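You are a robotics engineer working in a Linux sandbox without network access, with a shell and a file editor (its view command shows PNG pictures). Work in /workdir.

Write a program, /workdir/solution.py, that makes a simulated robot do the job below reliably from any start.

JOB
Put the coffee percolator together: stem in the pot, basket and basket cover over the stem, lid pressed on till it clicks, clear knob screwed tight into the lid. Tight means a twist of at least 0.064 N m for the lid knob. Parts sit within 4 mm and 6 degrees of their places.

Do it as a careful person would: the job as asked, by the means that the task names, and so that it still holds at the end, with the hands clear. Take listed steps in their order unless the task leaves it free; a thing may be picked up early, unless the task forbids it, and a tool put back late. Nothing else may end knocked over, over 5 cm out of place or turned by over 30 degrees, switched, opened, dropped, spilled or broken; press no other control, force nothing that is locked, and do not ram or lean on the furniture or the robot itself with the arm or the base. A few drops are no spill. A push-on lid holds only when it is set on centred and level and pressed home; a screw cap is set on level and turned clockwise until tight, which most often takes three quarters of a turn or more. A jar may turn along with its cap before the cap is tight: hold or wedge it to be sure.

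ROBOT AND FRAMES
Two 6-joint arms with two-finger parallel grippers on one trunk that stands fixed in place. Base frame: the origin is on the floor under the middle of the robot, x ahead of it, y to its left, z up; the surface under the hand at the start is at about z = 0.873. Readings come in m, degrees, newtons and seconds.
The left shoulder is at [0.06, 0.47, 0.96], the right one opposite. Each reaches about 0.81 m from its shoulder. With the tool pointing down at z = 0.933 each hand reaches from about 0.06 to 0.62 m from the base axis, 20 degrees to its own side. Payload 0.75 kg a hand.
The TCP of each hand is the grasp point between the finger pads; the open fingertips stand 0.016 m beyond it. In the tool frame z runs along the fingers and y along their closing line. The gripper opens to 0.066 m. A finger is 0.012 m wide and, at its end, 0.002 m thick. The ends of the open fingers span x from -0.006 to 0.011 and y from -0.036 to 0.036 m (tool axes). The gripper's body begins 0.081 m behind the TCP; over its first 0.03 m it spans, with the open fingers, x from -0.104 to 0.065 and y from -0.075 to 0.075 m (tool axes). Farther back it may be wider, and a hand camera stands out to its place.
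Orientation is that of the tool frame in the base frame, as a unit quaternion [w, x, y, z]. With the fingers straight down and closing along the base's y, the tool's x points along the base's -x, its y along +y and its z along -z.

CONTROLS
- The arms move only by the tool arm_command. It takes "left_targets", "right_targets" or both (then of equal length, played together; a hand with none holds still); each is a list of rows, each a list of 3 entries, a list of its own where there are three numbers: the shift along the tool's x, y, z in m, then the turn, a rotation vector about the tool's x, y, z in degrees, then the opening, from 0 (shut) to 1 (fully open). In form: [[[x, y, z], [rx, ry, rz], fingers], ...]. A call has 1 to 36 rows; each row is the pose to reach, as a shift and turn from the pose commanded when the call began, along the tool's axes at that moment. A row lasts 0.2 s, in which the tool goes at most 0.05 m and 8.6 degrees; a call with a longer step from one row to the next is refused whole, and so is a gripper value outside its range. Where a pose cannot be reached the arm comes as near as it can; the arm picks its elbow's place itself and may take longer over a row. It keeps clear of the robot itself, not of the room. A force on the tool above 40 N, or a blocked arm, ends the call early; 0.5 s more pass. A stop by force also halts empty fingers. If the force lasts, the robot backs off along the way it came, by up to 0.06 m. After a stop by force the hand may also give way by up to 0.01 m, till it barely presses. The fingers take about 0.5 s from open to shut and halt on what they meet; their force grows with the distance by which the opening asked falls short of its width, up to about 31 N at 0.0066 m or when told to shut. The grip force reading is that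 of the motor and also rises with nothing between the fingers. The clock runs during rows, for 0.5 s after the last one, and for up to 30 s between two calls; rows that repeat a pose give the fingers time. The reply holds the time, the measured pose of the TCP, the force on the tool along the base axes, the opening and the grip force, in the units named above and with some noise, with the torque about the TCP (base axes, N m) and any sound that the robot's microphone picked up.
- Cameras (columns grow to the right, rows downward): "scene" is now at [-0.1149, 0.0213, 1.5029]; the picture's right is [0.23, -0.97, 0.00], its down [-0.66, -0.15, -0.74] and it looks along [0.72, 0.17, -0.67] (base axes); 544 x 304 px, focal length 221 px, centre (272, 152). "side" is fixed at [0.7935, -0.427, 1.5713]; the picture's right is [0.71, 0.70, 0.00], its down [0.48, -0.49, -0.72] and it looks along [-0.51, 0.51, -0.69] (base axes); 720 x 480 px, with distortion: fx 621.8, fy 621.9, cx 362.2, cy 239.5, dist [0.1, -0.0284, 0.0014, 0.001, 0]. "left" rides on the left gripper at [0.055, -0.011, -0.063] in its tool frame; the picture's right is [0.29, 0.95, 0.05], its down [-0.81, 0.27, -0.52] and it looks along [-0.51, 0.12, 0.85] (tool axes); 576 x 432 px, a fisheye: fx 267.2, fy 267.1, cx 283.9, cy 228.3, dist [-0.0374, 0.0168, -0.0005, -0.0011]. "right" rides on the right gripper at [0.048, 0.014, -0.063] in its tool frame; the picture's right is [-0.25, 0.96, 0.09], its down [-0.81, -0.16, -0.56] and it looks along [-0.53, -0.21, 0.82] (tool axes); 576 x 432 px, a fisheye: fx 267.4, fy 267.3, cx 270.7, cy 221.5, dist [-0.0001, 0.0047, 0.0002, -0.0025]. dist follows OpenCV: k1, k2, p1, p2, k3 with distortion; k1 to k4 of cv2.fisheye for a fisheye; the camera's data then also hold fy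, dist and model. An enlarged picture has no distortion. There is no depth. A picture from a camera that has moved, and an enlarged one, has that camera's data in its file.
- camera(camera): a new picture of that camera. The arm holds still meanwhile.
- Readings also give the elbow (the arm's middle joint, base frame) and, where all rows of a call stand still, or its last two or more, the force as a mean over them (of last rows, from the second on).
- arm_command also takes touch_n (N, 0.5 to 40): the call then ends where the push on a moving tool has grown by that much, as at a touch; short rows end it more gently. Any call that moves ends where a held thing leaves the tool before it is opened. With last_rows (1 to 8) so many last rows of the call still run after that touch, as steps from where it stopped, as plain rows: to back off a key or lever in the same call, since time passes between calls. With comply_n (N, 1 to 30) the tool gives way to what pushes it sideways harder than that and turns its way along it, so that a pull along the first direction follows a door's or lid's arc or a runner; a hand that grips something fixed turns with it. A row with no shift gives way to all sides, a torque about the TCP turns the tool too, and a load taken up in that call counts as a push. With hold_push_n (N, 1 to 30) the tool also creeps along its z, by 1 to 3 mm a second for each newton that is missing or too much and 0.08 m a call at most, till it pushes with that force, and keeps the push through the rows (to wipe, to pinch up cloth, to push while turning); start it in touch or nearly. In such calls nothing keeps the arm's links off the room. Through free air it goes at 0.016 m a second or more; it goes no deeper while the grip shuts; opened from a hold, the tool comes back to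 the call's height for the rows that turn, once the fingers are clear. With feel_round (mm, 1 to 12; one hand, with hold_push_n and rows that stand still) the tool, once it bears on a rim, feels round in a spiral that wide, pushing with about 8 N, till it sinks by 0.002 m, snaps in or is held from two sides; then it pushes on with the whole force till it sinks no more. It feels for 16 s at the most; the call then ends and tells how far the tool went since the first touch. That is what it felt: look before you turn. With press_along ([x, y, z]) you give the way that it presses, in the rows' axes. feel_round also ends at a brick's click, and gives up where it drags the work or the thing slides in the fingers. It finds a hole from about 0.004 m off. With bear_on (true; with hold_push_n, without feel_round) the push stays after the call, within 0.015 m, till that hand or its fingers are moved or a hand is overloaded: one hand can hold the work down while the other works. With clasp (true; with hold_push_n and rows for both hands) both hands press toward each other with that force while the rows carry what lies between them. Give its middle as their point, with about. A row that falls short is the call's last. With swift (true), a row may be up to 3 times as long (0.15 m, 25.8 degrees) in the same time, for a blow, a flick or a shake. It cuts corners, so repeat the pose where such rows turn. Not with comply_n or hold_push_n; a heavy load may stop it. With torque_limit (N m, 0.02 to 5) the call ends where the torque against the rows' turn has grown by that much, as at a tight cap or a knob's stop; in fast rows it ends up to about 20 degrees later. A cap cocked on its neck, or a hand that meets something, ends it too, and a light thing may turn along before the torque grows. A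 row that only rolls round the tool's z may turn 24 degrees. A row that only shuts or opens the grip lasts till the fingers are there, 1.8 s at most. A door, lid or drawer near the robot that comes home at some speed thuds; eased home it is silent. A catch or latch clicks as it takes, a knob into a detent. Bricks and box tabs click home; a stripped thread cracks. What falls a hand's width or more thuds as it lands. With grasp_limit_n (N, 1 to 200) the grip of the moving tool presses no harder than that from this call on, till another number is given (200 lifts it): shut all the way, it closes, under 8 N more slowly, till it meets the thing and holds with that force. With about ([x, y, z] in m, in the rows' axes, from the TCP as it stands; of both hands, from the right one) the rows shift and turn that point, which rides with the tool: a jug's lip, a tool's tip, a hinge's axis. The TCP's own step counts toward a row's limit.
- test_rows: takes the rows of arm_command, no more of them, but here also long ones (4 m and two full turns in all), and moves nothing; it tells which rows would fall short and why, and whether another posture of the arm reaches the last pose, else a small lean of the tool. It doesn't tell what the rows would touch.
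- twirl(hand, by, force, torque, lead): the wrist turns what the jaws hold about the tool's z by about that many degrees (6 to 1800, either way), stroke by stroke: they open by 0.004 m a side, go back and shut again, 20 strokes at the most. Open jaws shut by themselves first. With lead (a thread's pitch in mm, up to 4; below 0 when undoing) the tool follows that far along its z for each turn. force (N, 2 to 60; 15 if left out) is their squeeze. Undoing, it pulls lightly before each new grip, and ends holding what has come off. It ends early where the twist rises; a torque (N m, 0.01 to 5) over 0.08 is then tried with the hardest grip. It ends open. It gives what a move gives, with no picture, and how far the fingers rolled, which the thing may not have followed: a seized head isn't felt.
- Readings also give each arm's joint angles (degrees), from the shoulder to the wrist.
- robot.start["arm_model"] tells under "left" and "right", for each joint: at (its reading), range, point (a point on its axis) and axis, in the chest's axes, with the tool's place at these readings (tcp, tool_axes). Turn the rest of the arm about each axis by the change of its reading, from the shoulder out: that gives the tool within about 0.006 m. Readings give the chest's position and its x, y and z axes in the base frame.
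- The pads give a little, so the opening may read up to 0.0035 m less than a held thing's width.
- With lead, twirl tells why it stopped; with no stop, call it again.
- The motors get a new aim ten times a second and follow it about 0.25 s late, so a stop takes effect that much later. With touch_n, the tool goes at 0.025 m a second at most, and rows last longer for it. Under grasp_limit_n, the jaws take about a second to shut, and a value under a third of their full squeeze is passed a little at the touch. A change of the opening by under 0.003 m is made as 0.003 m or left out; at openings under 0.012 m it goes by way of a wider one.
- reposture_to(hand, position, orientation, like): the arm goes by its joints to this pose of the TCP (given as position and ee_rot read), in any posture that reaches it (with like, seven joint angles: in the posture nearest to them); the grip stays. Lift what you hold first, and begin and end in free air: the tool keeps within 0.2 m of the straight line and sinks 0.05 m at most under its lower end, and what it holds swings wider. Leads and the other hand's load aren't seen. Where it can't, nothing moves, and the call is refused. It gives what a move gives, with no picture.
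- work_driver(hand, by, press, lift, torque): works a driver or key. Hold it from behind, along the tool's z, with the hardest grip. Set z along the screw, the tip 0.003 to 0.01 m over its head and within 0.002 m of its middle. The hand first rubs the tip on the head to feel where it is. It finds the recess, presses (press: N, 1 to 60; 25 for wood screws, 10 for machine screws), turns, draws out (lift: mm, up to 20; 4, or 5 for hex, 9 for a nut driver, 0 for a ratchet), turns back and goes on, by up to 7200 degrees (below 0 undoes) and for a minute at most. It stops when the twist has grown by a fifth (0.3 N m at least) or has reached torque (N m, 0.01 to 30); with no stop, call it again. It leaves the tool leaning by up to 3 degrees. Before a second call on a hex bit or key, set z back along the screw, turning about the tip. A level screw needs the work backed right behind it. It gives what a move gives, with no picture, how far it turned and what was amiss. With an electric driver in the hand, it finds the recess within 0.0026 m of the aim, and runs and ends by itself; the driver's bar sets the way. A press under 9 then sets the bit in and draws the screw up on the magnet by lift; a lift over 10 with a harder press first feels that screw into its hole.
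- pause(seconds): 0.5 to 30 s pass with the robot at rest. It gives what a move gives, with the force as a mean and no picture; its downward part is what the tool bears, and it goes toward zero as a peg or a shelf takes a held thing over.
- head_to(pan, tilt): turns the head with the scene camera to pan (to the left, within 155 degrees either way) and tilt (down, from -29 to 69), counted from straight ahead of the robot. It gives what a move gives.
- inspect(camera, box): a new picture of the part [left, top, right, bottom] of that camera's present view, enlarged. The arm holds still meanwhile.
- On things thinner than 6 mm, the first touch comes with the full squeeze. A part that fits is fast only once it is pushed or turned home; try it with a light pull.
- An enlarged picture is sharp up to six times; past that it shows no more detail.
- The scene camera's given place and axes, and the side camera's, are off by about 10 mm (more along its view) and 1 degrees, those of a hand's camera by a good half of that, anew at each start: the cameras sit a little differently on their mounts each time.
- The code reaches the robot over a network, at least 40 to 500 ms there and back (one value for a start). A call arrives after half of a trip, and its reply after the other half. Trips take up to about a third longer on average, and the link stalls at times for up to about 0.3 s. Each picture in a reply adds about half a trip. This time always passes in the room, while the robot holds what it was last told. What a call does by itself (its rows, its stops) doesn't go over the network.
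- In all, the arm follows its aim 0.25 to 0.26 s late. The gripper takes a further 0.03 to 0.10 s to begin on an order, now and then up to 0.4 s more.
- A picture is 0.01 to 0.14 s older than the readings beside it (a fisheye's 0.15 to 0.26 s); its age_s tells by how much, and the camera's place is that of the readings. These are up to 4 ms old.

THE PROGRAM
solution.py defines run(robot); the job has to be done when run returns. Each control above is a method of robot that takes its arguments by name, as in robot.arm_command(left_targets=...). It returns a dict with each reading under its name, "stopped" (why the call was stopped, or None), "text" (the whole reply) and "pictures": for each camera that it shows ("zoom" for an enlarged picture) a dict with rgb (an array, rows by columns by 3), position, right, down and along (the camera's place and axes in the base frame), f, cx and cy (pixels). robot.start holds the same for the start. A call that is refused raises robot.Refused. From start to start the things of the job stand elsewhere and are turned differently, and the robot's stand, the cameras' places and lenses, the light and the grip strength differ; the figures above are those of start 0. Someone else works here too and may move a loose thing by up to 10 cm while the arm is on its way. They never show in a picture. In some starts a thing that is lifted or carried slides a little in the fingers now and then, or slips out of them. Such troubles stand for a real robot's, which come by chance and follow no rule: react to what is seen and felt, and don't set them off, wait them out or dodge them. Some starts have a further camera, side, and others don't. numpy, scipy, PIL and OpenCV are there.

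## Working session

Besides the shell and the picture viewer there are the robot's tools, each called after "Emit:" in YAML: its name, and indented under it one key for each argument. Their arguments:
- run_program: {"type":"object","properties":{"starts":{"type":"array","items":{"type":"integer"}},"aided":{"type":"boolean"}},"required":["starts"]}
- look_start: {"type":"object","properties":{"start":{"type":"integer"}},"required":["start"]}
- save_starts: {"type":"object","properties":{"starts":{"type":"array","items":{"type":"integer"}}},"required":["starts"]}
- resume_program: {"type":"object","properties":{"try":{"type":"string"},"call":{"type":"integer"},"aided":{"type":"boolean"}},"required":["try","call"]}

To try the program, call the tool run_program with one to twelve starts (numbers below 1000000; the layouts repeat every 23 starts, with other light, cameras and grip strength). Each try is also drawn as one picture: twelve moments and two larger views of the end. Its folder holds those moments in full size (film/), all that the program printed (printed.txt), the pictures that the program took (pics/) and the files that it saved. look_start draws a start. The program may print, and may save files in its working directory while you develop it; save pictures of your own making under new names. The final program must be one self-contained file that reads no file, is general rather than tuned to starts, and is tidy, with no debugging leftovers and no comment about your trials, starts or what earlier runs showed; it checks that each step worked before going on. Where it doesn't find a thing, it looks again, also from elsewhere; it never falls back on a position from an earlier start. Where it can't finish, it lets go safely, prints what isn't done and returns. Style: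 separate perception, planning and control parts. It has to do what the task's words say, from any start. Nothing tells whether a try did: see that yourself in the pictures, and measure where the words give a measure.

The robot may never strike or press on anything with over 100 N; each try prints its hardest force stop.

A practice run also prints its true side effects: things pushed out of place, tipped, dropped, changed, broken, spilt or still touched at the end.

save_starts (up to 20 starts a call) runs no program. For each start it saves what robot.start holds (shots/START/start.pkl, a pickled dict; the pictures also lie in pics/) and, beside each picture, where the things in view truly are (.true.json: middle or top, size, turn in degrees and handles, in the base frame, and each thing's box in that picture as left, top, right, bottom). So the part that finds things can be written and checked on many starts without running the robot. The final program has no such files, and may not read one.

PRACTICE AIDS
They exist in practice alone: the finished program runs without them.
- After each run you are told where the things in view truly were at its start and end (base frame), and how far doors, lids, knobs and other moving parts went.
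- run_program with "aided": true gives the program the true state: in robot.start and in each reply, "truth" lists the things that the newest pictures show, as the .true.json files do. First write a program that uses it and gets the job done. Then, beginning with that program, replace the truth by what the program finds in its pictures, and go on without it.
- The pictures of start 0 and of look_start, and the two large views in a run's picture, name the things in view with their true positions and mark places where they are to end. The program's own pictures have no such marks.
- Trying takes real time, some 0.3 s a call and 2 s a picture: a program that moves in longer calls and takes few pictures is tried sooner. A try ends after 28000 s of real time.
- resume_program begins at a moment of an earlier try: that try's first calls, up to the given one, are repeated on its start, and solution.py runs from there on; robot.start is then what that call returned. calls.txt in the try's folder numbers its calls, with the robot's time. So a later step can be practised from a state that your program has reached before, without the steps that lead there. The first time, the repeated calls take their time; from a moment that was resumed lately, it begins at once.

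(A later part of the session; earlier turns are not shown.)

```bash
cd /workdir; cat src/n_job.py
```

```text
# ---------------------------------------------------------------------------
# The job
# ---------------------------------------------------------------------------

# The parts of each stage, and how far from the shoulder the pot should, and may, stand for them.
STAGES = [(("stem", "basket", "cover"), 0.53, 0.6), (("lid", "knob"), 0.45, 0.485)]


class Job(Crew):
    """Has the hands put the parts together, and gets over troubles on the way."""

    def __init__(self, robot):
        super().__init__(robot)
        self.missing, self.elusive, self.moved, self.twists = set(), set(), [], []
        self.surveyed = self.upset = self.tight = False

    def relocate(self, name, pot_spot):
        """Moves a part to where the working hand gets at it, off the pot's way; tells whether it could."""
        if self.moved.count(name) > 4:
            return False
        if upturned(self.world, name):
            return self.turn_over(name, pot_spot)
        plans = [(*hand.planner.relocation(name, self.worker.planner, pot_spot), hand) for hand in self.hands]
        cost, spot, hand = min(plans, key=lambda plan: plan[0] + (not plan[2].calibrated))
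        if cost < np.inf:
            grip = self.ready(hand).planner.grip(name, spot)[1]
            if not grip:
                raise Trouble(f"there is no way to move the {name}")
            lay = self.world.lies(name)
            hand.pick(name, grip)
            hand.set_down(spot)
            self.moved.append(name)
            if lay and name == "knob":
                self.missing.add(name)
        return cost < np.inf

    def turn_over(self, name, pot_spot):
        """Turns an upturned part over, to be sought anew; tells whether a hand could."""
        def plan(hand):
            return hand.planner.turning_over(name, self.worker.planner, pot_spot)

        hand = min(self.hands, key=lambda hand: plan(hand)[0] + (not hand.calibrated))
        if way := plan(self.ready(hand))[1]:
            hand.turn_over(name, *way)
            self.moved.append(name)
            self.missing.add(name)
        return bool(way)

    def bring_pot(self, name):
        """One step toward having the pot near enough to fit that part; tells whether it made one."""
        foot = self.world.poses["pot"].p
        names, wanted, limit = next(stage for stage in STAGES if name in stage[0])
        bearable = wanted + 0.02 if name == "stem" and "pot" not in self.moved else limit + 0.01
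        planners = [hand.planner for hand in self.hands]
        spot, mover, blockers = plan_pot_move(planners, names, (wanted, limit, bearable))
        if blockers:
            return any(self.relocate(blocker, spot) for blocker in blockers)
        if norm(spot - foot) > 0.01:
            self.ready(self.hands[mover]).draw_pot(spot)
            self.moved.append("pot")
        return norm(spot - foot) > 0.01

    def fetch(self, name):
        """One step toward having that part in the working hand, with the pot near enough."""
        world, hand = self.world, self.worker
        if not world.in_pot(name) and self.bring_pot(name):
            return
        cost, grip = hand.planner.grip(name)
        awkward = cost > 4 + 6 * self.moved.count(name) or (world.lies(name) and not world.in_pot(name))
        if awkward and self.relocate(name, world.poses["pot"].p):
            return
        if grip:
            self.ready(hand).pick(name, grip)
        elif not any(self.relocate(other, world.poses["pot"].p) for other in world.crowding(name)):
            raise Trouble(f"there is no way to take the {name}")

    def fit(self, name):
        self.worker.set_in(name)
        if name == "lid":
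            self.worker.press_home()
        self.worker.let_go(0.06)

    def is_home(self, name):
        """Whether a part in the pot sits right. That is heard of the lid, and felt of the knob as it is turned."""
        world, hand = self.world, self.ready(self.worker)
        if name in ("lid", "knob"):
            if hand.lid_clicked():
                world.put(name, world.seat(name))
            return hand.lid_clicked()
        if world.lies(name) or norm(world.poses[name].p - world.seat(name).p) > 0.025:
            return False
        if norm(hand.arm.tool.p - world.body("pot").top) > 0.12:
            hand.face(world.body("pot").top, "pot")
        return hand.seated(name)

    def tighten(self):
        """One stroke on the knob. If it jams early, or a hard push does not make it take, it is set in afresh."""
        world, hand, twists = self.world, self.ready(self.worker), self.twists
        if not hand.grip_knob():
            del world.poses[world.fitted.pop()]
            twists.clear()
            self.elusive.add("knob")
            raise Missing("knob")
        hard = len(twists) == 3 * STROKE
        tight = hand.turn_knob(twists, 18 if hard else 9) and not hard
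        if len(twists) < HALF_TURN or (len(twists) >= 6 * STROKE and not tight):
            if not hand.take_off_knob():
                raise Trouble("the knob neither comes tight nor comes off")
            twists.clear()
            self.elusive.add("knob")
            self.put_aside(hand)
        elif tight:
            if not hand.lid_clicked():
                raise Trouble("the lid has come loose")
            self.tight = True

    def put_aside(self, hand):
        spot = hand.planner.resting_place(hand.load, hand.held, self.worker.planner)
        if spot is None:
            raise Trouble(f"there is no place to set the {hand.load} down")
        hand.set_down(spot)

    def recover(self):
        """After a trouble: notes what a hand has lost, and frees the hands, unless only the pot has moved."""
        world = self.world
        for hand in self.hands:
            name = hand.load
            if name and not hand.feels(name):
                self.missing.add(name)
                self.elusive.add(name)
                world.put(name, world.standing(hand.held_pose().p))
                hand.load = hand.held = None
            if not hand.load:
                hand.back_off()
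            elif name == "pot" or norm(hand.held_pose().p - world.seat(name).p) < 5 * MM:
                hand.give_up_load()
            elif not self.missing:
                self.put_aside(hand)
        self.upset = False

    def step(self):
        """Does the next thing that the state of the work calls for."""
        world = self.world
        name = next((name for name in ORDER if name not in world.fitted), None)
        if self.upset:
            self.recover()
        elif not self.surveyed:
            self.survey()
            self.missing, self.surveyed = self.strayed(), True
        elif self.missing or name not in [*world.poses, self.worker.load, None]:
            self.regain("pot" if "pot" in self.missing else min(self.missing, default=name))
        elif not name:
            self.tighten()
        elif self.worker.load:
            self.fit(name)
        elif world.in_pot(name) and self.is_home(name):
            world.fitted.append(name)
        else:
            self.fetch(name)

    def regain(self, name):
        """Seeks a part; thoroughly if it may have fallen, or has been sought before."""
        world, believed = self.world, self.world.poses.get(name)
        found = self.seek(name, thorough=name in self.elusive)
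        self.elusive.add(name)
        if not found:
            raise Trouble(f"the {name} cannot be found")
        self.missing.discard(name)
        world.unmoved = name if believed and norm(world.poses[name].p - believed.p) < 4 * MM else None

    def assemble(self):
        """Works till the knob is tight or the same trouble keeps coming; returns the troubles met."""
        troubles = []
        for _ in range(120):
            try:
                self.step()
            except (Trouble, self.robot.Refused) as trouble:
                self.upset = True
                if isinstance(trouble, Missing):
                    self.missing.add(trouble.name)
                troubles.append(str(trouble))
            if self.tight or len(troubles) > 25 or (troubles and troubles.count(troubles[-1]) > 5):
                break
        return troubles

    def leave(self):
        """Sets down whatever is still held, and takes the hands clear."""
        for hand in self.hands:
            for release in (self.put_aside, Hand.give_up_load):
                with contextlib.suppress(Trouble, self.robot.Refused):
                    if hand.load:
                        release(hand)
            with contextlib.suppress(Trouble, self.robot.Refused):
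                if self.first_view:
                    hand.back_off()
                    hand.park()


def run(robot):
    job = Job(robot)
    troubles = job.assemble()
    job.leave()
    if not job.tight:
        undone = [f"the {name} is not fitted" for name in ORDER if name not in job.world.fitted]
        print("Not done:", "; ".join([*undone, "the knob is not screwed tight", *troubles[-1:]]))
```

```bash
cd /workdir; cat runs/068_start227/log.txt | cut -c1-220 | sed -n 151,300p
```

```text
[211 455s]   v67 pot sc 0.90 sh 0.39 lk 1.40 r15 d [-1.5 -0.4  1. ] tilt [ 0.1 -0.3]
[211 455s]   aim [  0.   0. 130.] potz 0.4
[212 455s]   v68 lid sc 0.83 sh 0.87 lk 1.48 r8 d [ 0.1 -0.  -0.5] tilt [-0.2  0.1]
[214 460s]   v69 lid sc 0.86 sh 0.86 lk 1.52 r8 d [0.2 0.2 0.1] tilt [-0.2 -0.3]
[218 466s]   settle [ 0.1 -0.1  0.8]
[225 477s]   settle [-0.1  0.5 -0.5]
[226 479s]   lower True miss [-1.4  0.7 -1. ] depth 7.5 q [42.9 24.8 67.6 -9.4 50.2 15.8]
[226 479s] PRESS_HOME left
[229 484s] !! snap None
[230 485s] LET_GO left
[232 490s] TAKE left knob
[234 495s]   v70 knob sc 0.74 sh 1.00 lk 1.40 r15 d [-3.3 -1.7 -0.6] tilt [ 0.4 -0.1]
[235 497s]   settle [-1.3 -1.  -3.2]
[236 500s] TROUBLE the fingers do not get round the knob
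[236 500s] RECOVER 
[238 504s] TAKE left knob
[240 506s]   v71 knob sc 0.70 sh 0.98 lk 1.34 r15 d [ 0.2  0.1 -0.3] tilt [ 0.1 -0.3]
[241 508s]   settle [ 0.3  0.4 -0.9]
[246 514s]   settle [-1.3 -0.2  2.6]
[248 517s]   took gap 27.7 pitch 45 q [56.3 55.  44.6  4.1 32.3 -7. ]
[250 519s]   v72 knob sc 0.80 sh 0.86 lk 1.28 r8 d [-0.3 -0.2 -0.6] tilt [ 0.4 -0.6]
[250 519s] SET_IN left knob
[252 525s]   v73 lid sc 0.87 sh 0.77 lk 1.55 r15 d [ 0.2 -0.2  0.2] tilt [-0.2 -0.1]
[253 525s]   v74 lid sc 0.85 sh 0.72 lk 1.55 r5 d [-0.2  0.2  0.2] tilt [-0.2 -0.1]
[253 525s]   aim [ -0.2   0.1 154.6] potz 0.5
[254 525s]   v75 knob sc 0.77 sh 0.85 lk 0.00 r8 d [0.  0.3 0.1] tilt [0.2 0.6]
[262 540s]   settle [ 0.7  0.3 -0.9]
[267 546s]   settle [ 0.3  0.5 -1.5]
[268 548s]   lower False miss [-1.1  5.8 -7.3] depth 2.9 q [ 38.   19.3  77.5  13.5  34.4 -20.3]
[273 557s]   settle [-0.7  0.4 -0.3]
[280 566s]   settle [-1.2  0.5 -1.9]
[281 568s]   lower False miss [-2.4  1.4 -8.1] depth 2.9 q [ 37.6  18.7  78.3  13.7  33.8 -20.8]
[287 579s]   settle [ 0.1 -0.4 -1.3]
[294 588s]   settle [-0.6 -0.3 -2. ]
[295 589s]   lower False miss [-3.2  2.5 -8.1] depth 2.9 q [ 37.8  18.8  78.2  13.4  33.9 -20.7]
[297 593s]   settle [ 0.4 -0.2  1.5]
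[304 601s]   settle [-0.9 -0.2 -2.2]
[305 603s]   lower False miss [-2.9  1.  -8. ] depth 2.9 q [ 37.7  18.9  78.   13.4  33.8 -20.7]
[309 609s]   settle [ 0.3 -0.2  0.9]
[316 618s]   settle [-0.5  0.6 -2. ]
[317 619s]   lower False miss [-1.5  1.7 -8.2] depth 2.9 q [ 37.4  19.   77.9  14.4  34.2 -21.4]
[323 630s]   settle [ 0.8  0.2 -0.9]
[330 639s]   settle [ 0.6  0.3 -1.7]
[331 641s]   lower False miss [-1.4  2.5 -8.1] depth 2.9 q [ 37.5  18.6  78.4  14.3  34.1 -21. ]
[332 642s] TROUBLE the knob does not go down to its seat
[332 642s] RECOVER 
[332 642s] PUT_ASIDE 
[332 642s] SET_DOWN left [428.  -36.  869.6]
[334 649s]   v76 knob sc 0.79 sh 0.87 lk 1.61 r8 d [-0. -0. -9.] tilt [ 2.4 -1.6]
[335 652s] LET_GO left
[338 656s]   v77 knob sc 0.79 sh 0.97 lk 1.36 r15 d [0.3 0.  0.2] tilt [0.6 0.1]
[338 656s] TAKE left knob
[340 659s]   v78 knob sc 0.78 sh 1.00 lk 1.14 r15 d [ 0.2  0.2 -0.5] tilt [-0.  -0.4]
[341 661s]   settle [ 0.8  0.3 -0.5]
[343 664s]   settle [-0.5  0.2  0.7]
[345 667s]   took gap 28.2 pitch 35 q [ 59.8  39.2  69.9 -26.   39.1  44.2]
[347 669s]   v79 knob sc 0.75 sh 0.86 lk 1.68 r8 d [-0.2 -0.9  0. ] tilt [ 0.4 -0.6]
[347 669s] SET_IN left knob
[349 675s]   v80 lid sc 0.86 sh 0.85 lk 1.52 r15 d [-6.2  1.8  0.1] tilt [-0.2 -0. ]
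[350 675s]   v81 lid sc 0.86 sh 0.84 lk 1.53 r5 d [-0.2  0.1  0.3] tilt [-0.2 -0. ]
[350 675s]   aim [ -0.2   0.  154.6] potz 0.5
[351 675s]   v82 knob sc 0.71 sh 0.86 lk 0.09 r8 d [ 0.1  0.2 -0.2] tilt [0.2 0.4]
[354 682s]   settle [0.2 0.8 1.5]
[355 683s]   settle [-0.1 -0.1  0.2]
[356 685s]   lower True miss [ 0.1 -0.1 -1.1] depth 2.9 q [ 43.4  23.4  67.  -10.1  51.9  16.1]
[356 685s] LET_GO left
[358 689s] TROUBLE the left arm has no clear way
[358 689s] RECOVER 
[360 693s] TROUBLE the left arm has no clear way
[360 693s] RECOVER 
[362 697s] TROUBLE the left arm has no clear way
[362 697s] RECOVER 
[364 700s] TROUBLE the left arm has no clear way
[364 700s] RECOVER 
[366 703s] TROUBLE the left arm has no clear way
[366 703s] RECOVER 
[368 706s] TROUBLE the left arm has no clear way
[371 715s] END
```

```bash
cd /workdir; cat src/i_plans.py
```

```text
# ---------------------------------------------------------------------------
# Planning: grips, viewpoints and places on the counter
# ---------------------------------------------------------------------------

# For each part: height of the fingertips and width of what they close on (mm), range of the pitch (degrees).
GRIPS = {"pot": (119, 2.7, -50, 60), "stem": (118, 7.7, 0, 55), "basket": (28, 13.5, -30, 40),
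         "cover": (10.5, 15.4, -40, 45), "lid": (23, 36.3, -40, 40), "knob": (9, 30.1, -50, 50)}
RIM_RADIUS = 48.5
# An upturned part is pinched by its skirt: the radius of that, and how deep the fingertips go into it (mm).
SKIRTS = {"cover": (40.9, 4.5), "lid": (43.8, 7)}
# The hand's pitch as it pinches a skirt, and as it stands that part on its edge.
PINCH_PITCH, EDGE_PITCH = -45 * DEG, 64 * DEG
# Points round handle and spout; they are to stay over the counter, also when the pot turns along with the knob.
POT_OUTLINE = MM * np.array([(108, 0, 0), (95, 35, 0), (95, -35, 0), (-75, 0, 0)])
# What each part goes into, or over.
MATES = {"stem": "pot", "basket": "stem", "cover": "stem", "lid": "pot", "knob": "lid"}
YAWS = np.arange(-180, 180, 10) * DEG


def opening_for(world, name):
    return world.length(GRIPS[name][1]) + 0.017


def holds(world, name):
    """The ways to hold a part: a cost, and the part in the tool frame."""
    tips, _, least, most = GRIPS[name]
    if name in ("stem", "knob") and world.lies(name):
        least, most = -65, 65
    back = 4 * MM if name in ("cover", "lid") else 7 * MM
    for pitch in np.arange(least, most + 1, 5) * DEG:
        R, height = attitude(0, pitch), world.length(tips) + back * np.cos(pitch) + 4 * MM * abs(np.sin(pitch))
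        pads = [UP * height]
        if name == "pot":
            shallower = np.interp(pitch, [45 * DEG, 60 * DEG], [0, 7.5 * MM])
            pads = [np.array([0, side * world.length(RIM_RADIUS), height + shallower]) for side in (-1, 1)]
        for place in pads:
            tool = Pose(place - R @ [PAD_MIDDLE, 0, FINGERTIP - back], R)
            yield (pitch / (40 * DEG)) ** 2, Body(world.shape(name), tool.inverse())


def upturned(world, name):
    return name in SKIRTS and world.poses[name].axis[2] < -0.9


def skirt_holds(world, name):
    """The ways to hold an upturned part: the part in the tool frame."""
    radius, depth = map(world.length, SKIRTS[name])
    R = attitude(0, PINCH_PITCH + np.pi)
    for side in (-1, 1):
        yield Body(world.shape(name), Pose([0, side * radius, depth] - R @ FINGER_CORNERS[2], R).inverse())


def on_edge(held, spot, yaw):
    """The tool pose that stands a part held by its skirt on its edge, from where it tips over onto that spot."""
    R = attitude(yaw, EDGE_PITCH)
    part = Body(held.shape, Pose(R=R) @ held.pose)
    return Pose(spot + heading(yaw) * held.shape.radius - np.r_[part.middle[:2], part.bottom()], R)


def carrying(held, foot, yaw):
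    """The tool pose that has the held part upright, with its foot at that place."""
    R = turn(UP * yaw) @ swing(DOWNWARD @ held.pose.axis, UP) @ DOWNWARD
    return Pose(foot - R @ held.pose.p, R)


def taking(held, frame, yaw):
    """The tool pose that has the held part in that frame, turned by yaw about its axis."""
    return frame @ carrying(held, np.zeros(3), yaw)


def rightings(world, name):
    """Costs and axes of the frames in which a part may be gripped; it is let go with that frame upright.

    A fallen knob is so near a ball that it may also be turned up by stages, or moved as it lies.
    """
    axis = world.poses[name].axis
    tilt = angle_between(UP, axis) if world.lies(name) else 0.0
    options = [(0, leaning(bearing(axis), tilt))]
    if name == "knob" and tilt:
        ways = YAWS[::6] if tilt > 160 * DEG else [bearing(axis)]
        options += [(rest / 8, leaning(way, tilt - rest * DEG))
                    for rest in FALLEN[name] for way in ways if (rest - 15) * DEG < tilt]
    return options


def grip_frame(world, name, axes=np.eye(3)):
    """The frame with these axes that shares with a part the point where it is gripped."""
    tips = world.length(GRIPS[name][0]) + 5 * MM
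    return Pose(world.body(name).at(tips) - axes[:, 2] * tips, axes)


def hover_height(world):
    """The height at which a part's foot is well clear of the assembly."""
    return max(world.body(name).top[2] for name in world.assembly()) + 0.016


def shortfall(value, wanted):
    return np.maximum(0.0, 1 - value / wanted) ** 2


def distance_to_way(points, start, ends):
    """How far points lie from the straight ways from start to ends."""
    way = ends - start
    share = (((points - start) * way).sum(-1) / np.maximum((way * way).sum(-1), 1e-12)).clip(0, 1)
    return norm(start + way * share[..., None] - points)


class Planner:
    """Chooses poses for one arm, while the other one is at rest."""

    def __init__(self, world, arm):
        self.world, self.arm, self.chain = world, arm, arm.chain
        self.rest = Pose(self.chain.shoulder * [1, 0.85, 1] + [0.22, 0, 0.19], attitude(0, 0))

    def room(self, names, tallest=np.inf):
        """A room with these parts, the other hand, and the clutter up to some height."""
        world = self.world
        tubes = [tube for name in names if name in world.poses for tube in tubes_of(world, name)]
        clutter = np.minimum(world.worktop.clutter, [np.inf] * 4 + [world.counter + tallest])
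        for name, pose in world.poses.items():
            clutter = clutter[norm(clutter[:, :2] - pose.p[:2]) > world.shape(name).radius + 0.025]
        return Room(world.counter, tubes + list(clutter), np.r_[self.rest.p * [1, -1, 1] + UP * 0.08, 0.11])

    def pilot(self, gap, load=None, ignored=(), tallest=np.inf):
        return Pilot(self.chain, self.room(set(self.world.poses) - set(ignored), tallest), gap, load)

    def reach(self, points):
        return norm((points - self.chain.shoulder)[..., :2])

    def strain(self, tool):
        """How awkward a tool pose is for the arm."""
        q = self.chain.inverse(tool)
        if q is None or abs(tool.p[1]) > abs(self.chain.shoulder[1]):
            return np.inf
        leeway = min((q - self.chain.limits[0]).min(), (self.chain.limits[1] - q).min())
        return (4 * shortfall(self.chain.slack(tool), 0.05) + 4 * shortfall(leeway, 20 * DEG)
                + 4 * shortfall(q[4], 40 * DEG) + 0.03 * abs(q - self.arm.q)[5] + 0.1 * q[3] ** 2)

    def approach_costs(self, held, frame, rise, gap, close):
        """For each of YAWS, the cost of coming down by rise to that frame; some parts may be passed close."""
        upright = [name for name in close if name in self.world.poses and not self.world.lies(name)]
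        tight = Pilot(self.chain, self.room(upright, tallest=-1), gap)
        wide, wary = self.pilot(gap, ignored=close, tallest=0.03), self.pilot(gap, ignored=close)
        costs = np.full(len(YAWS), np.inf)
        for k, yaw in enumerate(YAWS):
            tool = taking(held, frame, yaw)
            strain = max(self.strain(tool), self.strain(tool.shifted(UP * rise)))
            if strain < np.inf and abs(tool.R[2, 1]) < 0.18 and (near := tight.clearance(tool)) > 0:
                far = wary.clearance(tool)
                if far > 3 * MM or wide.clearance(tool) > 3 * MM:
                    costs[k] = strain + 4 * shortfall(max(far, -5 * MM), 0.025) + 2 * shortfall(near, 4 * MM)
        return costs

    def standing_costs(self, name, held, frame):
        """For each of YAWS, the cost of taking a part in that frame, or of leaving it there."""
        in_pot = norm((frame.p - self.world.poses["pot"].p)[:2]) < 0.05
        close = [name] + self.world.assembly() * bool(in_pot)
        return self.approach_costs(held, frame, 0.04, opening_for(self.world, name), close)

    def fitting(self, name, held):
        """Cost, yaw, and height over its seat at which a held part is best let go."""
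        world, options = self.world, []
        least, most = np.multiply(GRIPS[name][2:], DEG)
        if not least - 8 * DEG < np.arctan2(-held.pose.axis[0], -held.pose.axis[2]) < most + 8 * DEG:
            return np.inf, 0, 0
        for drop in (0, 0.007, 0.014) if name == "basket" else (0,):
            frame = Pose(world.seat(name).p + UP * drop)
            rise = hover_height(world) + 0.005 - frame.p[2]
            costs = self.approach_costs(held, frame, rise, opening_for(world, name) - 0.007, world.assembly())
            options.append((costs.min() + 80 * drop, YAWS[costs.argmin()], drop))
        return min(options)

    def grip(self, name, spot=None):
        """The cost of taking a part to a spot, or else into the pot, and the grip for it, if there is one."""
        world, best = self.world, (np.inf, None)
        for detour, axes in rightings(world, name)[:1 if spot is None else None]:
            for cost, held in sorted(holds(world, name), key=lambda hold: hold[0]):
                cost += detour
                if cost < best[0]:
                    picks = self.standing_costs(name, held, grip_frame(world, name, axes))
                    cost += picks.min()
                if cost < best[0] and spot is None:
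                    cost += self.fitting(name, held)[0]
                elif cost < best[0]:
                    cost += self.standing_costs(name, held, Pose(spot)).min()
                if cost < best[0]:
                    best = (cost, (held, YAWS[picks.argmin()], axes))
        return best

    def gets_at(self, name):
        """Whether the arm can take a part where it is."""
        return any(self.standing_costs(name, held, grip_frame(self.world, name)).min() < 5
                   for _, held in sorted(holds(self.world, name), key=lambda hold: -hold[0]))

    def rim_grip(self, spot):
        """The cost of drawing the pot to a spot, and the hold and yaw for it; None if there is none."""
        best, foot = (np.inf, None), self.world.poses["pot"].p
        pilot = self.pilot(0.02, ignored=self.world.assembly())
        for lean, held in sorted(holds(self.world, "pot"), key=lambda hold: hold[0]):
            if lean > best[0]:
                break
            costs = 0.5 * lean + self.standing_costs("pot", held, Pose(foot))
            for cost, yaw in zip(costs, YAWS):
                start, end = carrying(held, foot, yaw), carrying(held, spot, yaw)
                cost += self.strain(end.shifted(UP * 0.04))
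                if cost < best[0] and pilot.passable(start, poses_between(start, end, 0.02), lambda tool: 5 * MM):
                    best = (cost, (held, yaw))
        return best

    def over_lid(self, rise):
        """The upright tool pose with the fingertips so far over the lid, and the wrist wound back."""
        top = self.world.body("lid").top
        return Pose(top + UP * (FINGERTIP + rise), attitude(bearing(top - self.chain.shoulder) + 165 * DEG, 0))

    def viewpoints(self, mount, target, distances, screens, earlier):
        """Tool poses that show the target clear of the fingers; first those near, and unlike the earlier ones."""
        pilot, options = self.pilot(FULL_GAP), []
        weights = np.array([1.5, 1, 1, 1.5, 1, 0.5])
        marks = target + np.array([0 * UP] + [0.012 * heading(angle) for angle in YAWS[::9]])
        for yaw, pitch, distance in lattice(YAWS[::2], np.arange(-45, 31, 15) * DEG, distances):
            R = attitude(yaw, pitch)
            tool = Pose(target - R @ mount.to_world(unit([0, -0.4, 1]) * distance), R)
            eye, cost = tool.to_world(mount.p), 0.3 * self.strain(tool)
            if cost == np.inf or unit(eye - target)[2] < 0.5 or (lost := hidden(marks, eye, screens))[0]:
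                continue
            q = self.chain.inverse(tool)
            novelty = min([norm((q - other) * weights) for other in earlier] + [1.6])
            cost += lost.sum() + 0.25 * norm((q - self.arm.q) * weights) - novelty + 3 * distance
            options.append((cost, tool))
        options.sort(key=lambda option: option[0])
        return (tool for _, tool in options if pilot.clearance(tool) > 0.03)

    def asides(self, mount, held, hover, marks):
        """Tool poses beside the hover pose; first those from which hand and load hide the fewest marks."""
        own = [Block(corners, 3 * MM) for corners in finger_corners(self.arm.gap) + [held.extent()]]
        pilot, options = self.pilot(self.arm.gap, held), []
        for angle, offset, rise in lattice(YAWS[::3], np.arange(0.03, 0.13, 0.015), [0.005, 0.03, 0.06]):
            tool = hover.shifted(heading(angle) * offset + UP * rise)
            eye = tool @ mount
            seen = unit(marks - eye.p) @ eye.axis > np.cos(40 * DEG)
            seen &= ~hidden(tool.to_local(marks), mount.p, own)
            cost = angle_between(UP, eye.p - marks.mean(axis=0)) ** 2 + 4 * (offset + rise)
            options.append((cost + 0.3 * self.strain(tool) + 5 * shortfall(seen.mean(), 1), tool))
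        options.sort(key=lambda option: option[0])
        return (tool for cost, tool in options if cost < np.inf and pilot.clearance(tool) > 0.01)

    def search_spots(self, name, eye):
        """Places from above which to search the counter for a part; first where most is hidden from the eye."""
        world, spots = self.world, self.spots(0.02)
        spots = spots[np.minimum(self.reach(spots), self.reach(spots * [1, -1, 1])) < 0.72]
        for other in set(world.poses) - {name}:
            spots = spots[norm((spots - world.poses[other].p)[:, :2]) > world.shape(other).radius + 0.035]
        unseen = spots[hidden(spots, eye, world.neighbours(name))]
        crowds = (norm(spots[:, None] - unseen) < 0.04).sum(axis=1)
        return spots[best_apart(spots, crowds - norm(spots - world.poses["pot"].p), 0.13, 10)]

    def pot_spots(self, wanted, limit, bearable):
        """The pot's place, and good ones to draw it to: their costs, and the parts that are in the way."""
        world, foot = self.world, self.world.poses["pot"].p
        radius, worktop = world.shape("pot").radius, world.worktop
        spots = np.vstack([foot, self.spots(radius + 0.015)])
        narrowest = worktop.room_at(np.linspace(foot, spots, 12)).min(axis=0)
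        spots = spots[narrowest >= min(radius, worktop.room_at(foot) - 5 * MM)]
        reach, length = self.reach(spots), norm(spots - foot)
        costs = 8 * (reach - wanted).clip(0) + 5 * (reach > limit) + 1.5 * length + 0.25 * (length > 0)
        for way in world.handle - np.array([0, 35 * DEG]):
            costs += 0.5 * (worktop.room_at(spots[:, None] + POT_OUTLINE @ turn(UP * way).T) == 0).sum(axis=1)
        costs += 2.5 * self.handle_brushes(spots)
        blocked = {}
        for name in world.loose():
            part, girth = world.poses[name].p, world.shape(name).radius
            blocked[name] = (norm(spots - part) < radius + max(girth + 0.02, 0.055)) & (length > 0)
            for out, size in ((0, radius), (0.075, 0.02), (-0.058, 0.012)):
                point = part - heading(world.handle) * out
                needed = min(girth + size + 0.012, norm(point - foot) - 1 * MM)
                blocked[name] |= distance_to_way(point, foot, spots) < needed
            costs += np.where(blocked[name], 1.0, 8 * shortfall(norm(spots - part), 0.15))
        costs[0] *= reach[0] > bearable
        return [(costs[i], spots[i], [name for name in blocked if blocked[name][i]])
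                for i in [0] + best_apart(spots, -costs, 0.04, 12)]

    def handle_brushes(self, spots):
        """For each spot, whether the handle would come against clutter as the pot is drawn there."""
        world, foot, clutter = self.world, self.world.poses["pot"].p[:2], self.world.worktop.clutter
        posts = clutter[clutter[:, 4] > world.counter + 0.03, None, :2] - heading(world.handle)[:2] * 0.085
        needed = norm(posts - foot).min(initial=0.025) - 1 * MM
        return (distance_to_way(posts, foot, spots[:, :2]) < needed).any(axis=0)

    def spots(self, room):
        """Places with that much bare counter round them, not too near the shoulder."""
        worktop = self.world.worktop
        spots = worktop.points.reshape(*worktop.SHAPE, 3)[::2, ::2].reshape(-1, 3)
        spots = spots[(worktop.room_at(spots) > room) & (self.reach(spots) > 0.33)]
        return np.c_[spots[:, :2], np.full(len(spots), self.world.counter)]

    def free_spots(self, name, origin, taker, pot_spot):
        """Costs and places for a part that this arm and the taker reach, off the pot's way to its spot."""
        world, girth = self.world, self.world.shape(name).radius
        spots = self.spots(girth + 0.015)
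        costs = 2 * norm(spots - origin) + 2 * shortfall(world.worktop.room_at(spots) - girth, 0.05)
        for out, size in ((0, 0.055), (0.075, 0.02)):
            apart = distance_to_way(spots - heading(world.handle) * out, world.poses["pot"].p, pot_spot)
            costs += 40 * shortfall(apart - size - max(girth, 0.035), 0.045)
        for other in set(world.loose()) - {name}:
            costs += 40 * shortfall(world.room_round(other, spots) - girth, 0.09 if world.lies(other) else 0.03)
        far = sum(100 * (planner.reach(spots) - 0.5).clip(0) ** 2 for planner in (self, taker, taker))
        return [(costs[i], spots[i]) for i in best_apart(spots, -costs - far, 0.04, 10) if costs[i] < 12]

    def resting_place(self, name, held, taker):
        """The best spot to stand a part on as it is held; None if there is none."""
        spots = self.free_spots(name, self.arm.tool.p, taker, self.world.poses["pot"].p)
        costs = [cost + self.standing_costs(name, held, Pose(spot)).min() for cost, spot in spots]
        return spots[np.argmin(costs)][1] if min(costs, default=np.inf) < np.inf else None

    def relocation(self, name, taker, pot_spot):
        """Cost and spot of the best move of a part by this arm, to where the taker can fit it from."""
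        world, best = self.world, (np.inf, None)
        for cost, spot in self.free_spots(name, world.poses[name].p, taker, pot_spot):
            if cost < best[0]:
                cost += self.grip(name, spot)[0]
            if cost < best[0]:
                later = world.foreseen({name: spot, "pot": pot_spot}, name)
                cost += Planner(later, taker.arm).grip(name, spot)[0]
            if cost < best[0]:
                best = (cost, spot)
        return best

    def turning_over(self, name, taker, pot_spot):
        """The cost of turning a part over, and the grip and the pose of release for it, if there are any."""
        frame, best = grip_frame(self.world, name, DOWNWARD), (np.inf, None)
        spots = self.free_spots(name, frame.p, taker, pot_spot)
        for held in skirt_holds(self.world, name):
            picks, pilot = self.standing_costs(name, held, frame), self.pilot(0.02, held, [name])
            lifted = taking(held, frame, YAWS[picks.argmin()]).shifted(UP * 0.025)
            for (cost, spot), yaw in itertools.product(spots, YAWS):
                release = on_edge(held, spot, yaw)
                ends = release, release.shifted(-release.axis * 0.06)
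                cost += picks.min() + max(map(self.strain, ends))
                if (cost < best[0] and min(map(pilot.clearance, ends)) > 7 * MM
                        and pilot.route(lifted, release.shifted(UP * 0.025))):
                    best = (cost, ((held, YAWS[picks.argmin()], frame.R), release))
        return best


def plan_pot_move(planners, names, reaches):
    """Where the pot is to go for the first arm to fit these parts, which arm draws it, and what is in the way."""
    world, foot = planners[0].world, planners[0].world.poses["pot"].p

    def stranded(state, name):
        return not any(Planner(state, planner.arm).gets_at(name) for planner in planners)

    stuck, best = {name for name in world.loose() if stranded(world, name)}, (np.inf, foot, 0, [])
    for cost, spot, blockers in planners[0].pot_spots(*reaches):
        if cost < best[0]:
            efforts = [0.2 * planner.rim_grip(spot)[0] + rank if norm(spot - foot) else 0
                       for rank, planner in enumerate(planners)]
            cost += min(efforts)
        if cost < best[0]:
            cut_off = {name for name in set(names) & set(world.loose()) - set(blockers)
                       if stranded(world.foreseen({"pot": spot}, name), name)}
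            cost += len(cut_off) + 3 * len(cut_off & stuck) + 100 * len(stuck & set(blockers))
            if cost < best[0]:
                best = (cost, spot, np.argmin(efforts), blockers + sorted(cut_off - stuck))
    return best[1:]
```

View /workdir/runs/068_start227/film.png

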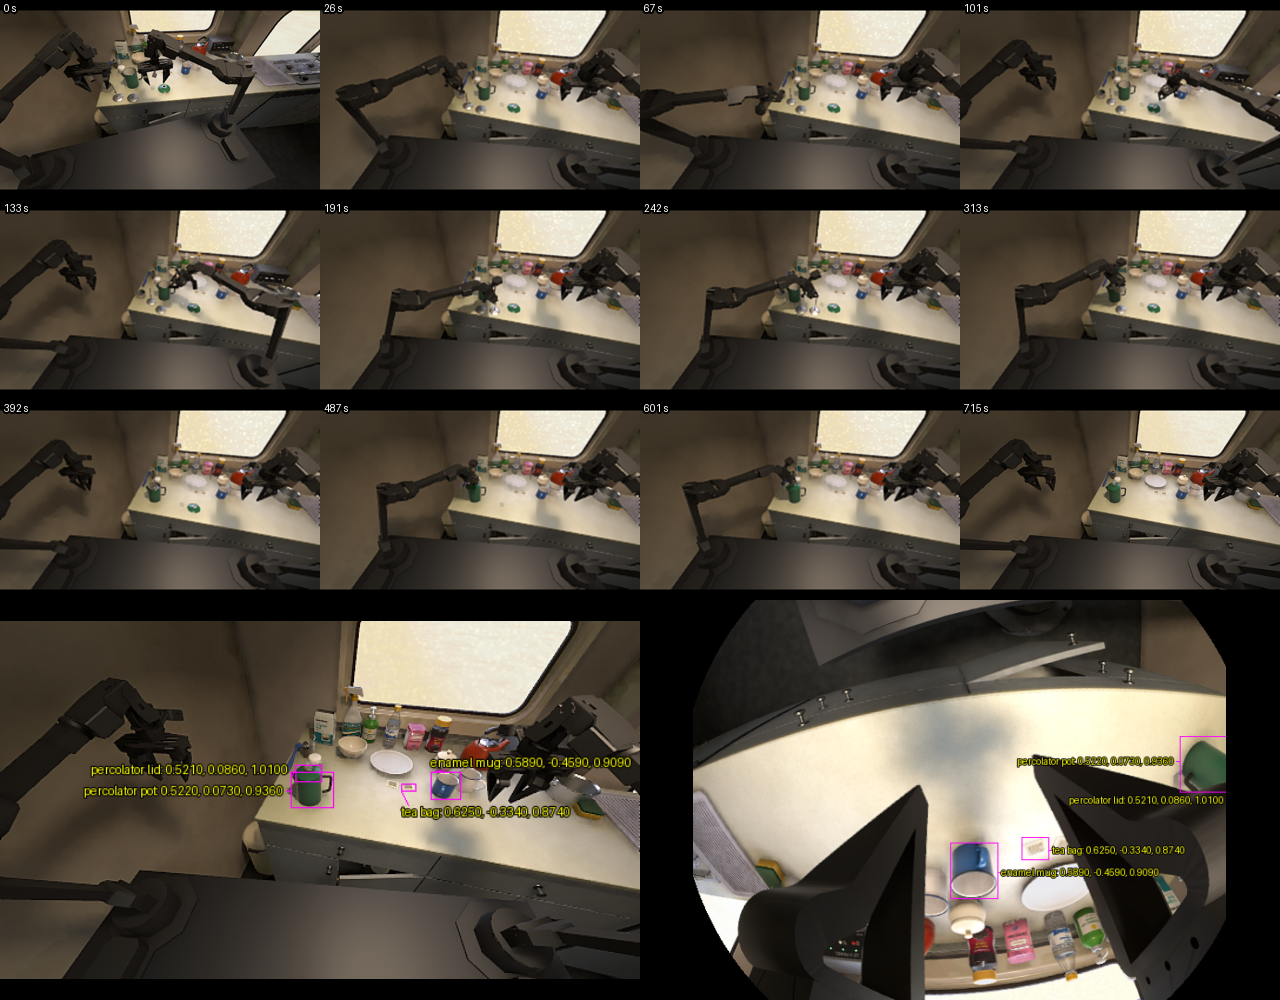

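```bash
cd /workdir; cat dev/plan2.py; cat dev/lib.py | head -80; cat src/l_skills.py
```

```text
from lib import *
class A:
    def __init__(s,ch,y): s.chain=ch; s.q=ch.inverse(Pose([0.28,y,1.15],attitude(0,0))); s.gap=0.04
def restore(f):
    D=pickle.load(open(f,'rb')); ch={h:Chain(D['start'],h) for h in('left','right')}; cal=Calibration(ch,0.87); cal.state=D['state']; W=World(cal)
    W.poses={k:Pose(*v) for k,v in D['poses'].items()}; W.fitted=list(D['fitted']); W.handle=D['handle']; W.worktop=Worktop.__new__(Worktop); W.worktop.__dict__=D['top']
    return W,Planner(W,A(ch['left'],.4)),Planner(W,A(ch['right'],-.4))
def pit(h): return round(np.arctan2(-h.pose.axis[0],-h.pose.axis[2])/DEG)
class Fake:
    "stands in for a Hand: does every move at once"
    def __init__(s,p,tag,o): s.planner,s.tag,s.o,s.W=p,tag,o,p.world; s.load=None; s.calibrated=tag=='L'; s.arm=p.arm
    def park(s): pass
    def calibrate(s,n): s.calibrated=True
    def pick(s,k,g): s.load=k; s.h=g[0]; s.c=s.planner.grip(k)[0]; del s.W.poses[k]
    def set_down(s,sp): s.o.append(f'[{s.tag} {s.load} p{pit(s.h)} >{sp[0]:.2f},{sp[1]:.2f}]'); s.W.put(s.load,Pose(sp)); s.load=None
    def draw_pot(s,sp):
        c,g=s.planner.rim_grip(sp)
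        if not g: raise Trouble('no rim grip')
        s.o.append(f"[{s.tag} pot c{c:.1f} {s.planner.reach(s.W.poses['pot'].p):.2f}>{s.planner.reach(sp):.2f} p{pit(g[0])}]"); s.W.put('pot',Pose(sp))
    def set_in(s,k): s.o.append(f'{k[:3]} c{s.c:.1f} p{pit(s.h)}'+(f' d{s.planner.fitting(k,s.h)[2]/MM:.0f}' if k=='basket' else ''))
    def press_home(s): return True
    def let_go(s,r): s.W.put(s.load,s.W.seat(s.load)); s.load=None
    def seated(s,k): return True
def simulate(W,L,R):
    o=[]; J=Job.__new__(Job); J.world=W; J.hands=J.worker,J.helper=[Fake(L,'L',o),Fake(R,'R',o)]; J.moved=[]
    for i in range(16):
        k=next((k for k in ORDER if k not in W.fitted),None)
        if k is None or k not in W.poses: break
        try:
            J.fetch(k)
            if J.worker.load: J.fit(k); W.fitted.append(k)
        except Trouble as e: o.append(f'FAIL {e}'); break
    else: o.append('LOOP')
    return ' '.join(o)
if __name__=='__main__':
    for pat in sys.argv[1:]:
        for f in sorted(glob.glob(f'/workdir/runs/{pat}*/state_survey.pkl')):
            t=time.time(); print(f.split('/')[-2][4:],simulate(*restore(f)),round(time.time()-t))
import sys,glob,time,pickle; sys.path.insert(0,'/workdir/dev')
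for _f in sorted(glob.glob('/workdir/src/*.py')): exec(compile(open(_f).read(),_f,'exec'))
from common import load,starts,logpics,NAMES
from mont import mont
np.set_printoptions(precision=3,suppress=True,linewidth=200)
def draw(v,bodies,screens=(),k=1.5,crop=True):
    im=cv2.resize(np.ascontiguousarray(v.rgb[...,::-1]),None,fx=k,fy=k,interpolation=cv2.INTER_CUBIC); U=[]
    for b in bodies if isinstance(bodies,list) else [bodies]:
        P,T,_=v.open_outline(b,screens)
        if len(P)==0: continue
        u,n=v.trace(P,T); w=v.match(u,n,1.2)[1]; u=(u+.5)*k-.5; U.append(u)
        for i,x in enumerate(u): cv2.circle(im,tuple(np.rint(x*16).astype(int)),12,(0,0,255) if w[i]<0.4 else (0,255,255),-1,cv2.LINE_AA,4)
    if crop and U:
        u=np.vstack(U); a=np.maximum(u.min(0)-30,0).astype(int); b=np.maximum(u.max(0)+30,a+10).astype(int); im=im[a[1]:b[1],a[0]:b[0]]
    return im
def truebody(t,name,scale=1): return Body(SHAPES[name].scaled(scale),Pose(t['centre'][:2]+[(t['foot_top_z'][0]+t['foot_top_z'][1]+t['centre'][2])/3-SHAPES[name].height*scale/2]))
def truescale(T): return np.sum([T[k]['size'][2]+(T[k]['size'][1]+T[k]['size'][0] if k!='pot' else 0) for k in T])/np.sum([SHAPES[k].height+(4*SHAPES[k].radius if k!='pot' else 0) for k in T])
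def unflat(t):
    if t[0]=='block': b=Block.__new__(Block); b.planes=t[1]; return b
    return Body(SHAPES[t[0]].scaled(t[1]),Pose(t[2],t[3]))
def kept(f):
    D=pickle.load(open(f,'rb')); v=View(dict(rgb=cv2.imdecode(D['png'],-1),f=D['f'],cx=D['c'][0],cy=D['c'][1]),Pose(D['p'],D['R'])); D['screens']=[unflat(s) for s in D['screens']]
    if 'guess' in D: D['guess']=unflat(D['guess'])
    return v,D
# ---------------------------------------------------------------------------
# Control: taking, setting down and fitting the parts
# ---------------------------------------------------------------------------

TIPS = np.array([0, 0, FINGERTIP])
# The twist that the wrist's own friction shows as, and the twist beyond it to which the knob is tightened (N m).
WRIST_DRAG, TIGHT = 0.09, 0.1
# The knob is turned in steps of 20 degrees; so many make up a stroke, and half a turn.
STROKE, HALF_TURN = 16, 9


class Hand(Scout):
    """A scout that also handles the parts."""

    def take(self, name, hold, yaw, axes=np.eye(3)):
        """Comes down on a part, or into the basket by its opening, and grips it. A skirt is too thin to feel."""
        arm, world = self.arm, self.world
        outward = axes[:, 2] if name == "basket" else UP
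        above = outward * (world.shape(name).height - world.length(GRIPS[name][0]) + 0.012)
        arm.opening = opening_for(world, name)
        self.travel(taking(hold, grip_frame(world, name, axes), yaw).shifted(above + outward * 0.012))
        for _ in range(3):
            moved = self.check_place(name)
            frame = grip_frame(world, name, axes)
            goal = taking(hold, frame, yaw)
            arm.line(goal.shifted(above), 0.008)
            if moved < 5 * MM:
                break
        arm.settle(goal.shifted(above), TIPS, 2 * MM, 4 * MM, 3)
        arm.line(goal, 0.008)
        blocked = norm(arm.miss(goal, TIPS)[:3]) > 6 * MM
        if blocked or norm(arm.settle(goal, TIPS, 1 * MM, 1.2 * MM, 4) / [3.5, 3.5, 5]) > MM:
            raise Trouble(f"the fingers do not get round the {name}")
        arm.shut()
        if not (self.feels(name) or upturned(world, name)):
            raise Trouble(f"the fingers have not got hold of the {name}")
        pose = frame if world.lies(name) else world.poses[name]
        self.load, self.held = name, Body(world.shape(name), arm.tool.inverse() @ pose)

    def feels(self, name):
        width = self.world.length(GRIPS[name][1])
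        return max(width - 5 * MM, 1 * MM) < self.arm.gap < width + 3 * MM

    def held_pose(self):
        return self.arm.tool @ self.held.pose

    def pick(self, name, grip):
        """Takes a part and lifts it clear."""
        world = self.world
        self.take(name, *grip)
        rise = hover_height(world) - world.poses[name].p[2] if world.in_pot(name) else 0.025
        del world.poses[name]
        self.arm.line(self.arm.tool.shifted(UP * rise), 0.01)
        self.check_hold()

    def check_hold(self):
        """Looks at how the part lies in the fingers."""
        if not self.feels(self.load):
            raise Trouble(f"the {self.load} has slipped")
        sighting = (self.sight(self.load, 0.008, self.held_pose(), 5 * DEG)[1]
                    or self.sight(self.load, 0.016, self.held_pose(), 10 * DEG)[1])
        if sighting:
            self.held.pose = self.arm.tool.inverse() @ sighting.pose

    def let_go(self, rise=0.04):
        """Opens the fingers and draws them up off the part."""
        arm, name, pose = self.arm, self.load, self.held_pose()
        self.world.put(name, self.world.standing(pose.p) if self.world.stands(pose) else pose)
        self.load = self.held = None
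        arm.grip(opening_for(self.world, name) - 0.007)
        self.lift(rise)

    def lift(self, rise):
        self.arm.line(self.arm.chain.raised(self.arm.tool, self.arm.tool.p[2] + rise), 0.01)

    def back_off(self):
        """Opens the empty fingers a little, and draws them up from whatever they are near."""
        if not self.parked():
            self.arm.grip(max(self.arm.opening, self.arm.gap + 0.012))
            self.lift(0.04)

    def set_down(self, spot):
        """Stands the held part on the counter."""
        arm, name = self.arm, self.load
        costs = self.planner.standing_costs(name, self.held, Pose(spot))
        if costs.min() == np.inf:
            raise Trouble(f"there is no way to set the {name} down")
        yaw = YAWS[costs.argmin()]
        self.travel(carrying(self.held, spot + UP * 0.025, yaw))
        self.check_hold()
        arm.line(carrying(self.held, spot - UP * 2 * MM, yaw), 0.006, free=False)
        self.let_go()
        self.check_place(name)

    def turn_over(self, name, grip, release):
        """Stands an upturned part on its edge, leaning toward the hand, and draws back so that it tips over."""
        arm = self.arm
        self.take(name, *grip)
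        del self.world.poses[name]
        self.lift(0.025)
        if not self.sight(name, 0.01, self.held_pose(), 5 * DEG)[1]:
            raise Trouble(f"the {name} has slipped")
        self.travel(release.shifted(UP * 0.025))
        arm.line(release, 0.006, free=False)
        self.world.put(name, self.world.standing(self.held_pose().p))
        self.load = self.held = None
        arm.grip(0.016)
        arm.line(release.shifted(-release.axis * 0.06), 0.006)
        self.lift(0.04)

    def draw_pot(self, spot):
        """Takes the pot by its rim, and draws it over the counter with most of its weight borne."""
        grip = self.planner.rim_grip(spot)[1]
        if not grip:
            raise Trouble("there is no way to take the pot")
        self.take("pot", *grip)
        arm, start = self.arm, self.arm.tool
        shift = (spot - self.world.poses["pot"].p) * [1, 1, 0]
        for step, pace in ((UP * 0.01, 0.004), (UP * 0.01 + shift, 0.01), (shift, 0.004)):
            arm.line(start.shifted(step), pace, free=False)
        self.let_go()
        self.check_place("pot", 0.02)

    def aim_for(self, name, yaw):
        """Looks past the held part at what it goes into or over; returns the middle of that one's top."""
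        world, mate = self.world, MATES[name]
        for _ in range(3):
            hover = carrying(self.held, np.r_[world.body(mate).top[:2], hover_height(world)], yaw)
            marks = np.vstack([world.body(part).crown() for part in ("pot", mate)])
            self.travel(*itertools.islice(self.planner.asides(self.camera.mount, self.held, hover, marks), 4))
            if self.check_place("pot") < 8 * MM:
                break
        top = world.body(mate).top
        sighting = mate != "pot" and self.sight(mate, 5 * MM, tilt=1 * DEG)[1]
        return point_at_height(sighting, sighting.shape.height, top[2]) if sighting else top

    def set_in(self, name):
        """Brings the held part down to its seat; the fingers stay shut."""
        arm, world = self.arm, self.world
        cost, yaw, drop = self.planner.fitting(name, self.held)
        if cost == np.inf:
            raise Trouble(f"the {name} cannot be brought to the pot as it is held")
        top = self.aim_for(name, yaw)
        hover = np.r_[top[:2], hover_height(world)]
        depth = top[2] - world.seat(name).p[2] - drop
        self.check_hold()
        for aside in [0 * UP] * 2 + [1.5 * MM * heading(angle) for angle in YAWS[::9]]:
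            arm.line(carrying(self.held, hover + aside, yaw), 0.01)
            if not self.held.shape.clear:
                self.check_hold()
            if self.lower(carrying(self.held, top + aside, yaw), depth):
                return
        arm.line(carrying(self.held, hover, yaw), 0.01)
        raise Trouble(f"the {name} does not go down to its seat")

    def lower(self, entry, depth):
        """Lowers the held part by depth from the pose at which it enters; tells whether it went in.

        A part that hangs on a chamfer is eased toward the middle.
        """
        arm, foot = self.arm, self.held.pose.p
        if self.load == "stem":
            entry, depth = entry.shifted(-UP * (depth - 0.008)), 0.008
        for height, across in ((9 * MM, 1.0 * MM), (3.5 * MM, 0.6 * MM)):
            arm.line(entry.shifted(UP * height), 0.012 if self.load == "stem" else 0.004)
            arm.settle(entry.shifted(UP * height), foot, across, 2 * MM, 6)
        for sunk in sorted({min(depth + 2 * MM, 0.011), depth + 2 * MM}):
            goal = entry.shifted(-UP * sunk)
            arm.line(goal, 0.004 if sunk < 0.012 else 0.008, free=False)
            if -arm.miss(goal, foot)[2] > 6.5 * MM:
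                return False
        for _ in range(2):
            miss = arm.miss(goal, foot)
            if -miss[2] > 3.5 * MM and norm(miss[:2]) > 0.7 * MM:
                arm.nudge(goal, foot, 0.6 * MM, 2 * MM, free=False)
        return self.load != "knob" or -arm.miss(goal, foot)[2] < 5.3 * MM

    def lid_clicked(self):
        """Whether the lid has been heard to click home, and not to pop off since."""
        sounds = [sound for sound in self.arm.sounds if sound in ("snap", "click", "pop")]
        return bool(sounds) and sounds[-1] != "pop"

    def press_home(self):
        """Pushes down what the fingers hold, ever harder, till the lid clicks."""
        arm, q, point = self.arm, self.arm.q, self.arm.tool.to_world(TIPS)
        for force in (6, 12, 16, 19, 22, 25, 28, 31):
            arm.send([arm.pushing(q, point, force)] * 4)
            if self.lid_clicked():
                break
        self.ease_off(force)

    def ease_off(self, force):
        arm = self.arm
        arm.send([arm.pushing(arm.q, arm.tool.to_world(TIPS), share * force) for share in (0.6, 0.3, 0, 0)])
        arm.unsure[:] = True

    def seated(self, name):
        """Looks at a part that has been set in, notes where it is, and tells whether it sits right."""
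        world = self.world
        self.check_place("pot")
        seat, shape = world.seat(name), world.shape(name)
        sighting = self.sight(name, 0.008, seat)[1]
        if not sighting:
            raise Missing(name)
        off = point_at_height(sighting, shape.height, seat.p[2] + shape.height) - UP * shape.height - seat.p
        high = sighting.at(shape.pivot)[2] - seat.p[2] - shape.pivot
        right = (norm(off[:2]) < 4 * MM and angle_between(sighting.pose.axis, UP) < 5 * DEG
                 and (abs(high) < 3.5 * MM or name == "stem"))
        world.put(name, seat.shifted(off * [1, 1, 0]) if right else sighting.pose)
        return right

    def grip_knob(self):
        """Shuts the fingers on the knob in the lid, with the wrist wound back all the way."""
        arm, world = self.arm, self.world
        arm.opening = opening_for(world, "knob")
        if norm(arm.tool.p - self.planner.over_lid(0.005).p) > 0.01:
            self.travel(self.planner.over_lid(0.035), self.planner.over_lid(0.028))
        else:
            arm.follow([arm.joints_for(self.planner.over_lid(0.007))])
        self.check_place("pot", 0.01)
        goal = self.planner.over_lid(0.005)
        arm.line(goal, 0.008)
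        arm.settle(goal, TIPS, 0.7 * MM, 1.5 * MM, 5)
        arm.shut()
        return self.feels("knob")

    def turn_knob(self, twists, force):
        """One clockwise stroke of the wrist on the gripped knob, pushing down; tells whether it came tight.

        A knob that is tight before half a turn sits cocked, and is turned back.
        """
        arm, roll = self.arm, np.eye(6)[5] * self.arm.chain.mirror
        aim, tight = arm.pushing(arm.q, arm.tool.to_world(TIPS), force), False
        arm.send([aim] * 3)
        for angle in np.arange(1, STROKE + 1) * 20 * DEG:
            arm.send([aim + roll * (angle - back) for back in (10 * DEG, 0, 0)])
            twists.append(arm.twist())
            if tight := min(twists[-2:]) > np.percentile(twists + [WRIST_DRAG] * 6, 40) + TIGHT:
                break
        if tight and len(twists) < HALF_TURN:
            arm.send([aim + roll * back for back in np.arange(angle, 0, -10 * DEG)])
        self.ease_off(force)
        if not self.lid_clicked():
            self.press_home()
        arm.grip(opening_for(self.world, "knob"))
        return tight

    def take_off_knob(self):
        """Lifts the knob between the fingers off the lid, unless the lid comes along; tells whether it did."""
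        arm, world = self.arm, self.world
        arm.shut()
        start = arm.tool
        self.lift(0.04)
        if not self.sight("lid", 0.008)[1]:
            arm.line(start, 0.006, free=False)
            arm.grip(opening_for(world, "knob"))
            return False
        self.load = world.fitted.pop()
        self.held = Body(world.shape("knob"), start.inverse() @ world.poses.pop("knob"))
        return True

    def give_up_load(self):
        """Lowers what is held till it rests on something, and lets it go."""
        arm = self.arm
        while (height := self.held_pose().p[2] - self.world.counter) > 1 * MM:
            goal = arm.tool.shifted(-UP * min(height + 2 * MM, 0.012))
            arm.line(goal, 0.006, free=False)
            if arm.tool.p[2] > goal.p[2] + 0.6 * min(height + 2 * MM, 0.012):
                break
        self.let_go()
```

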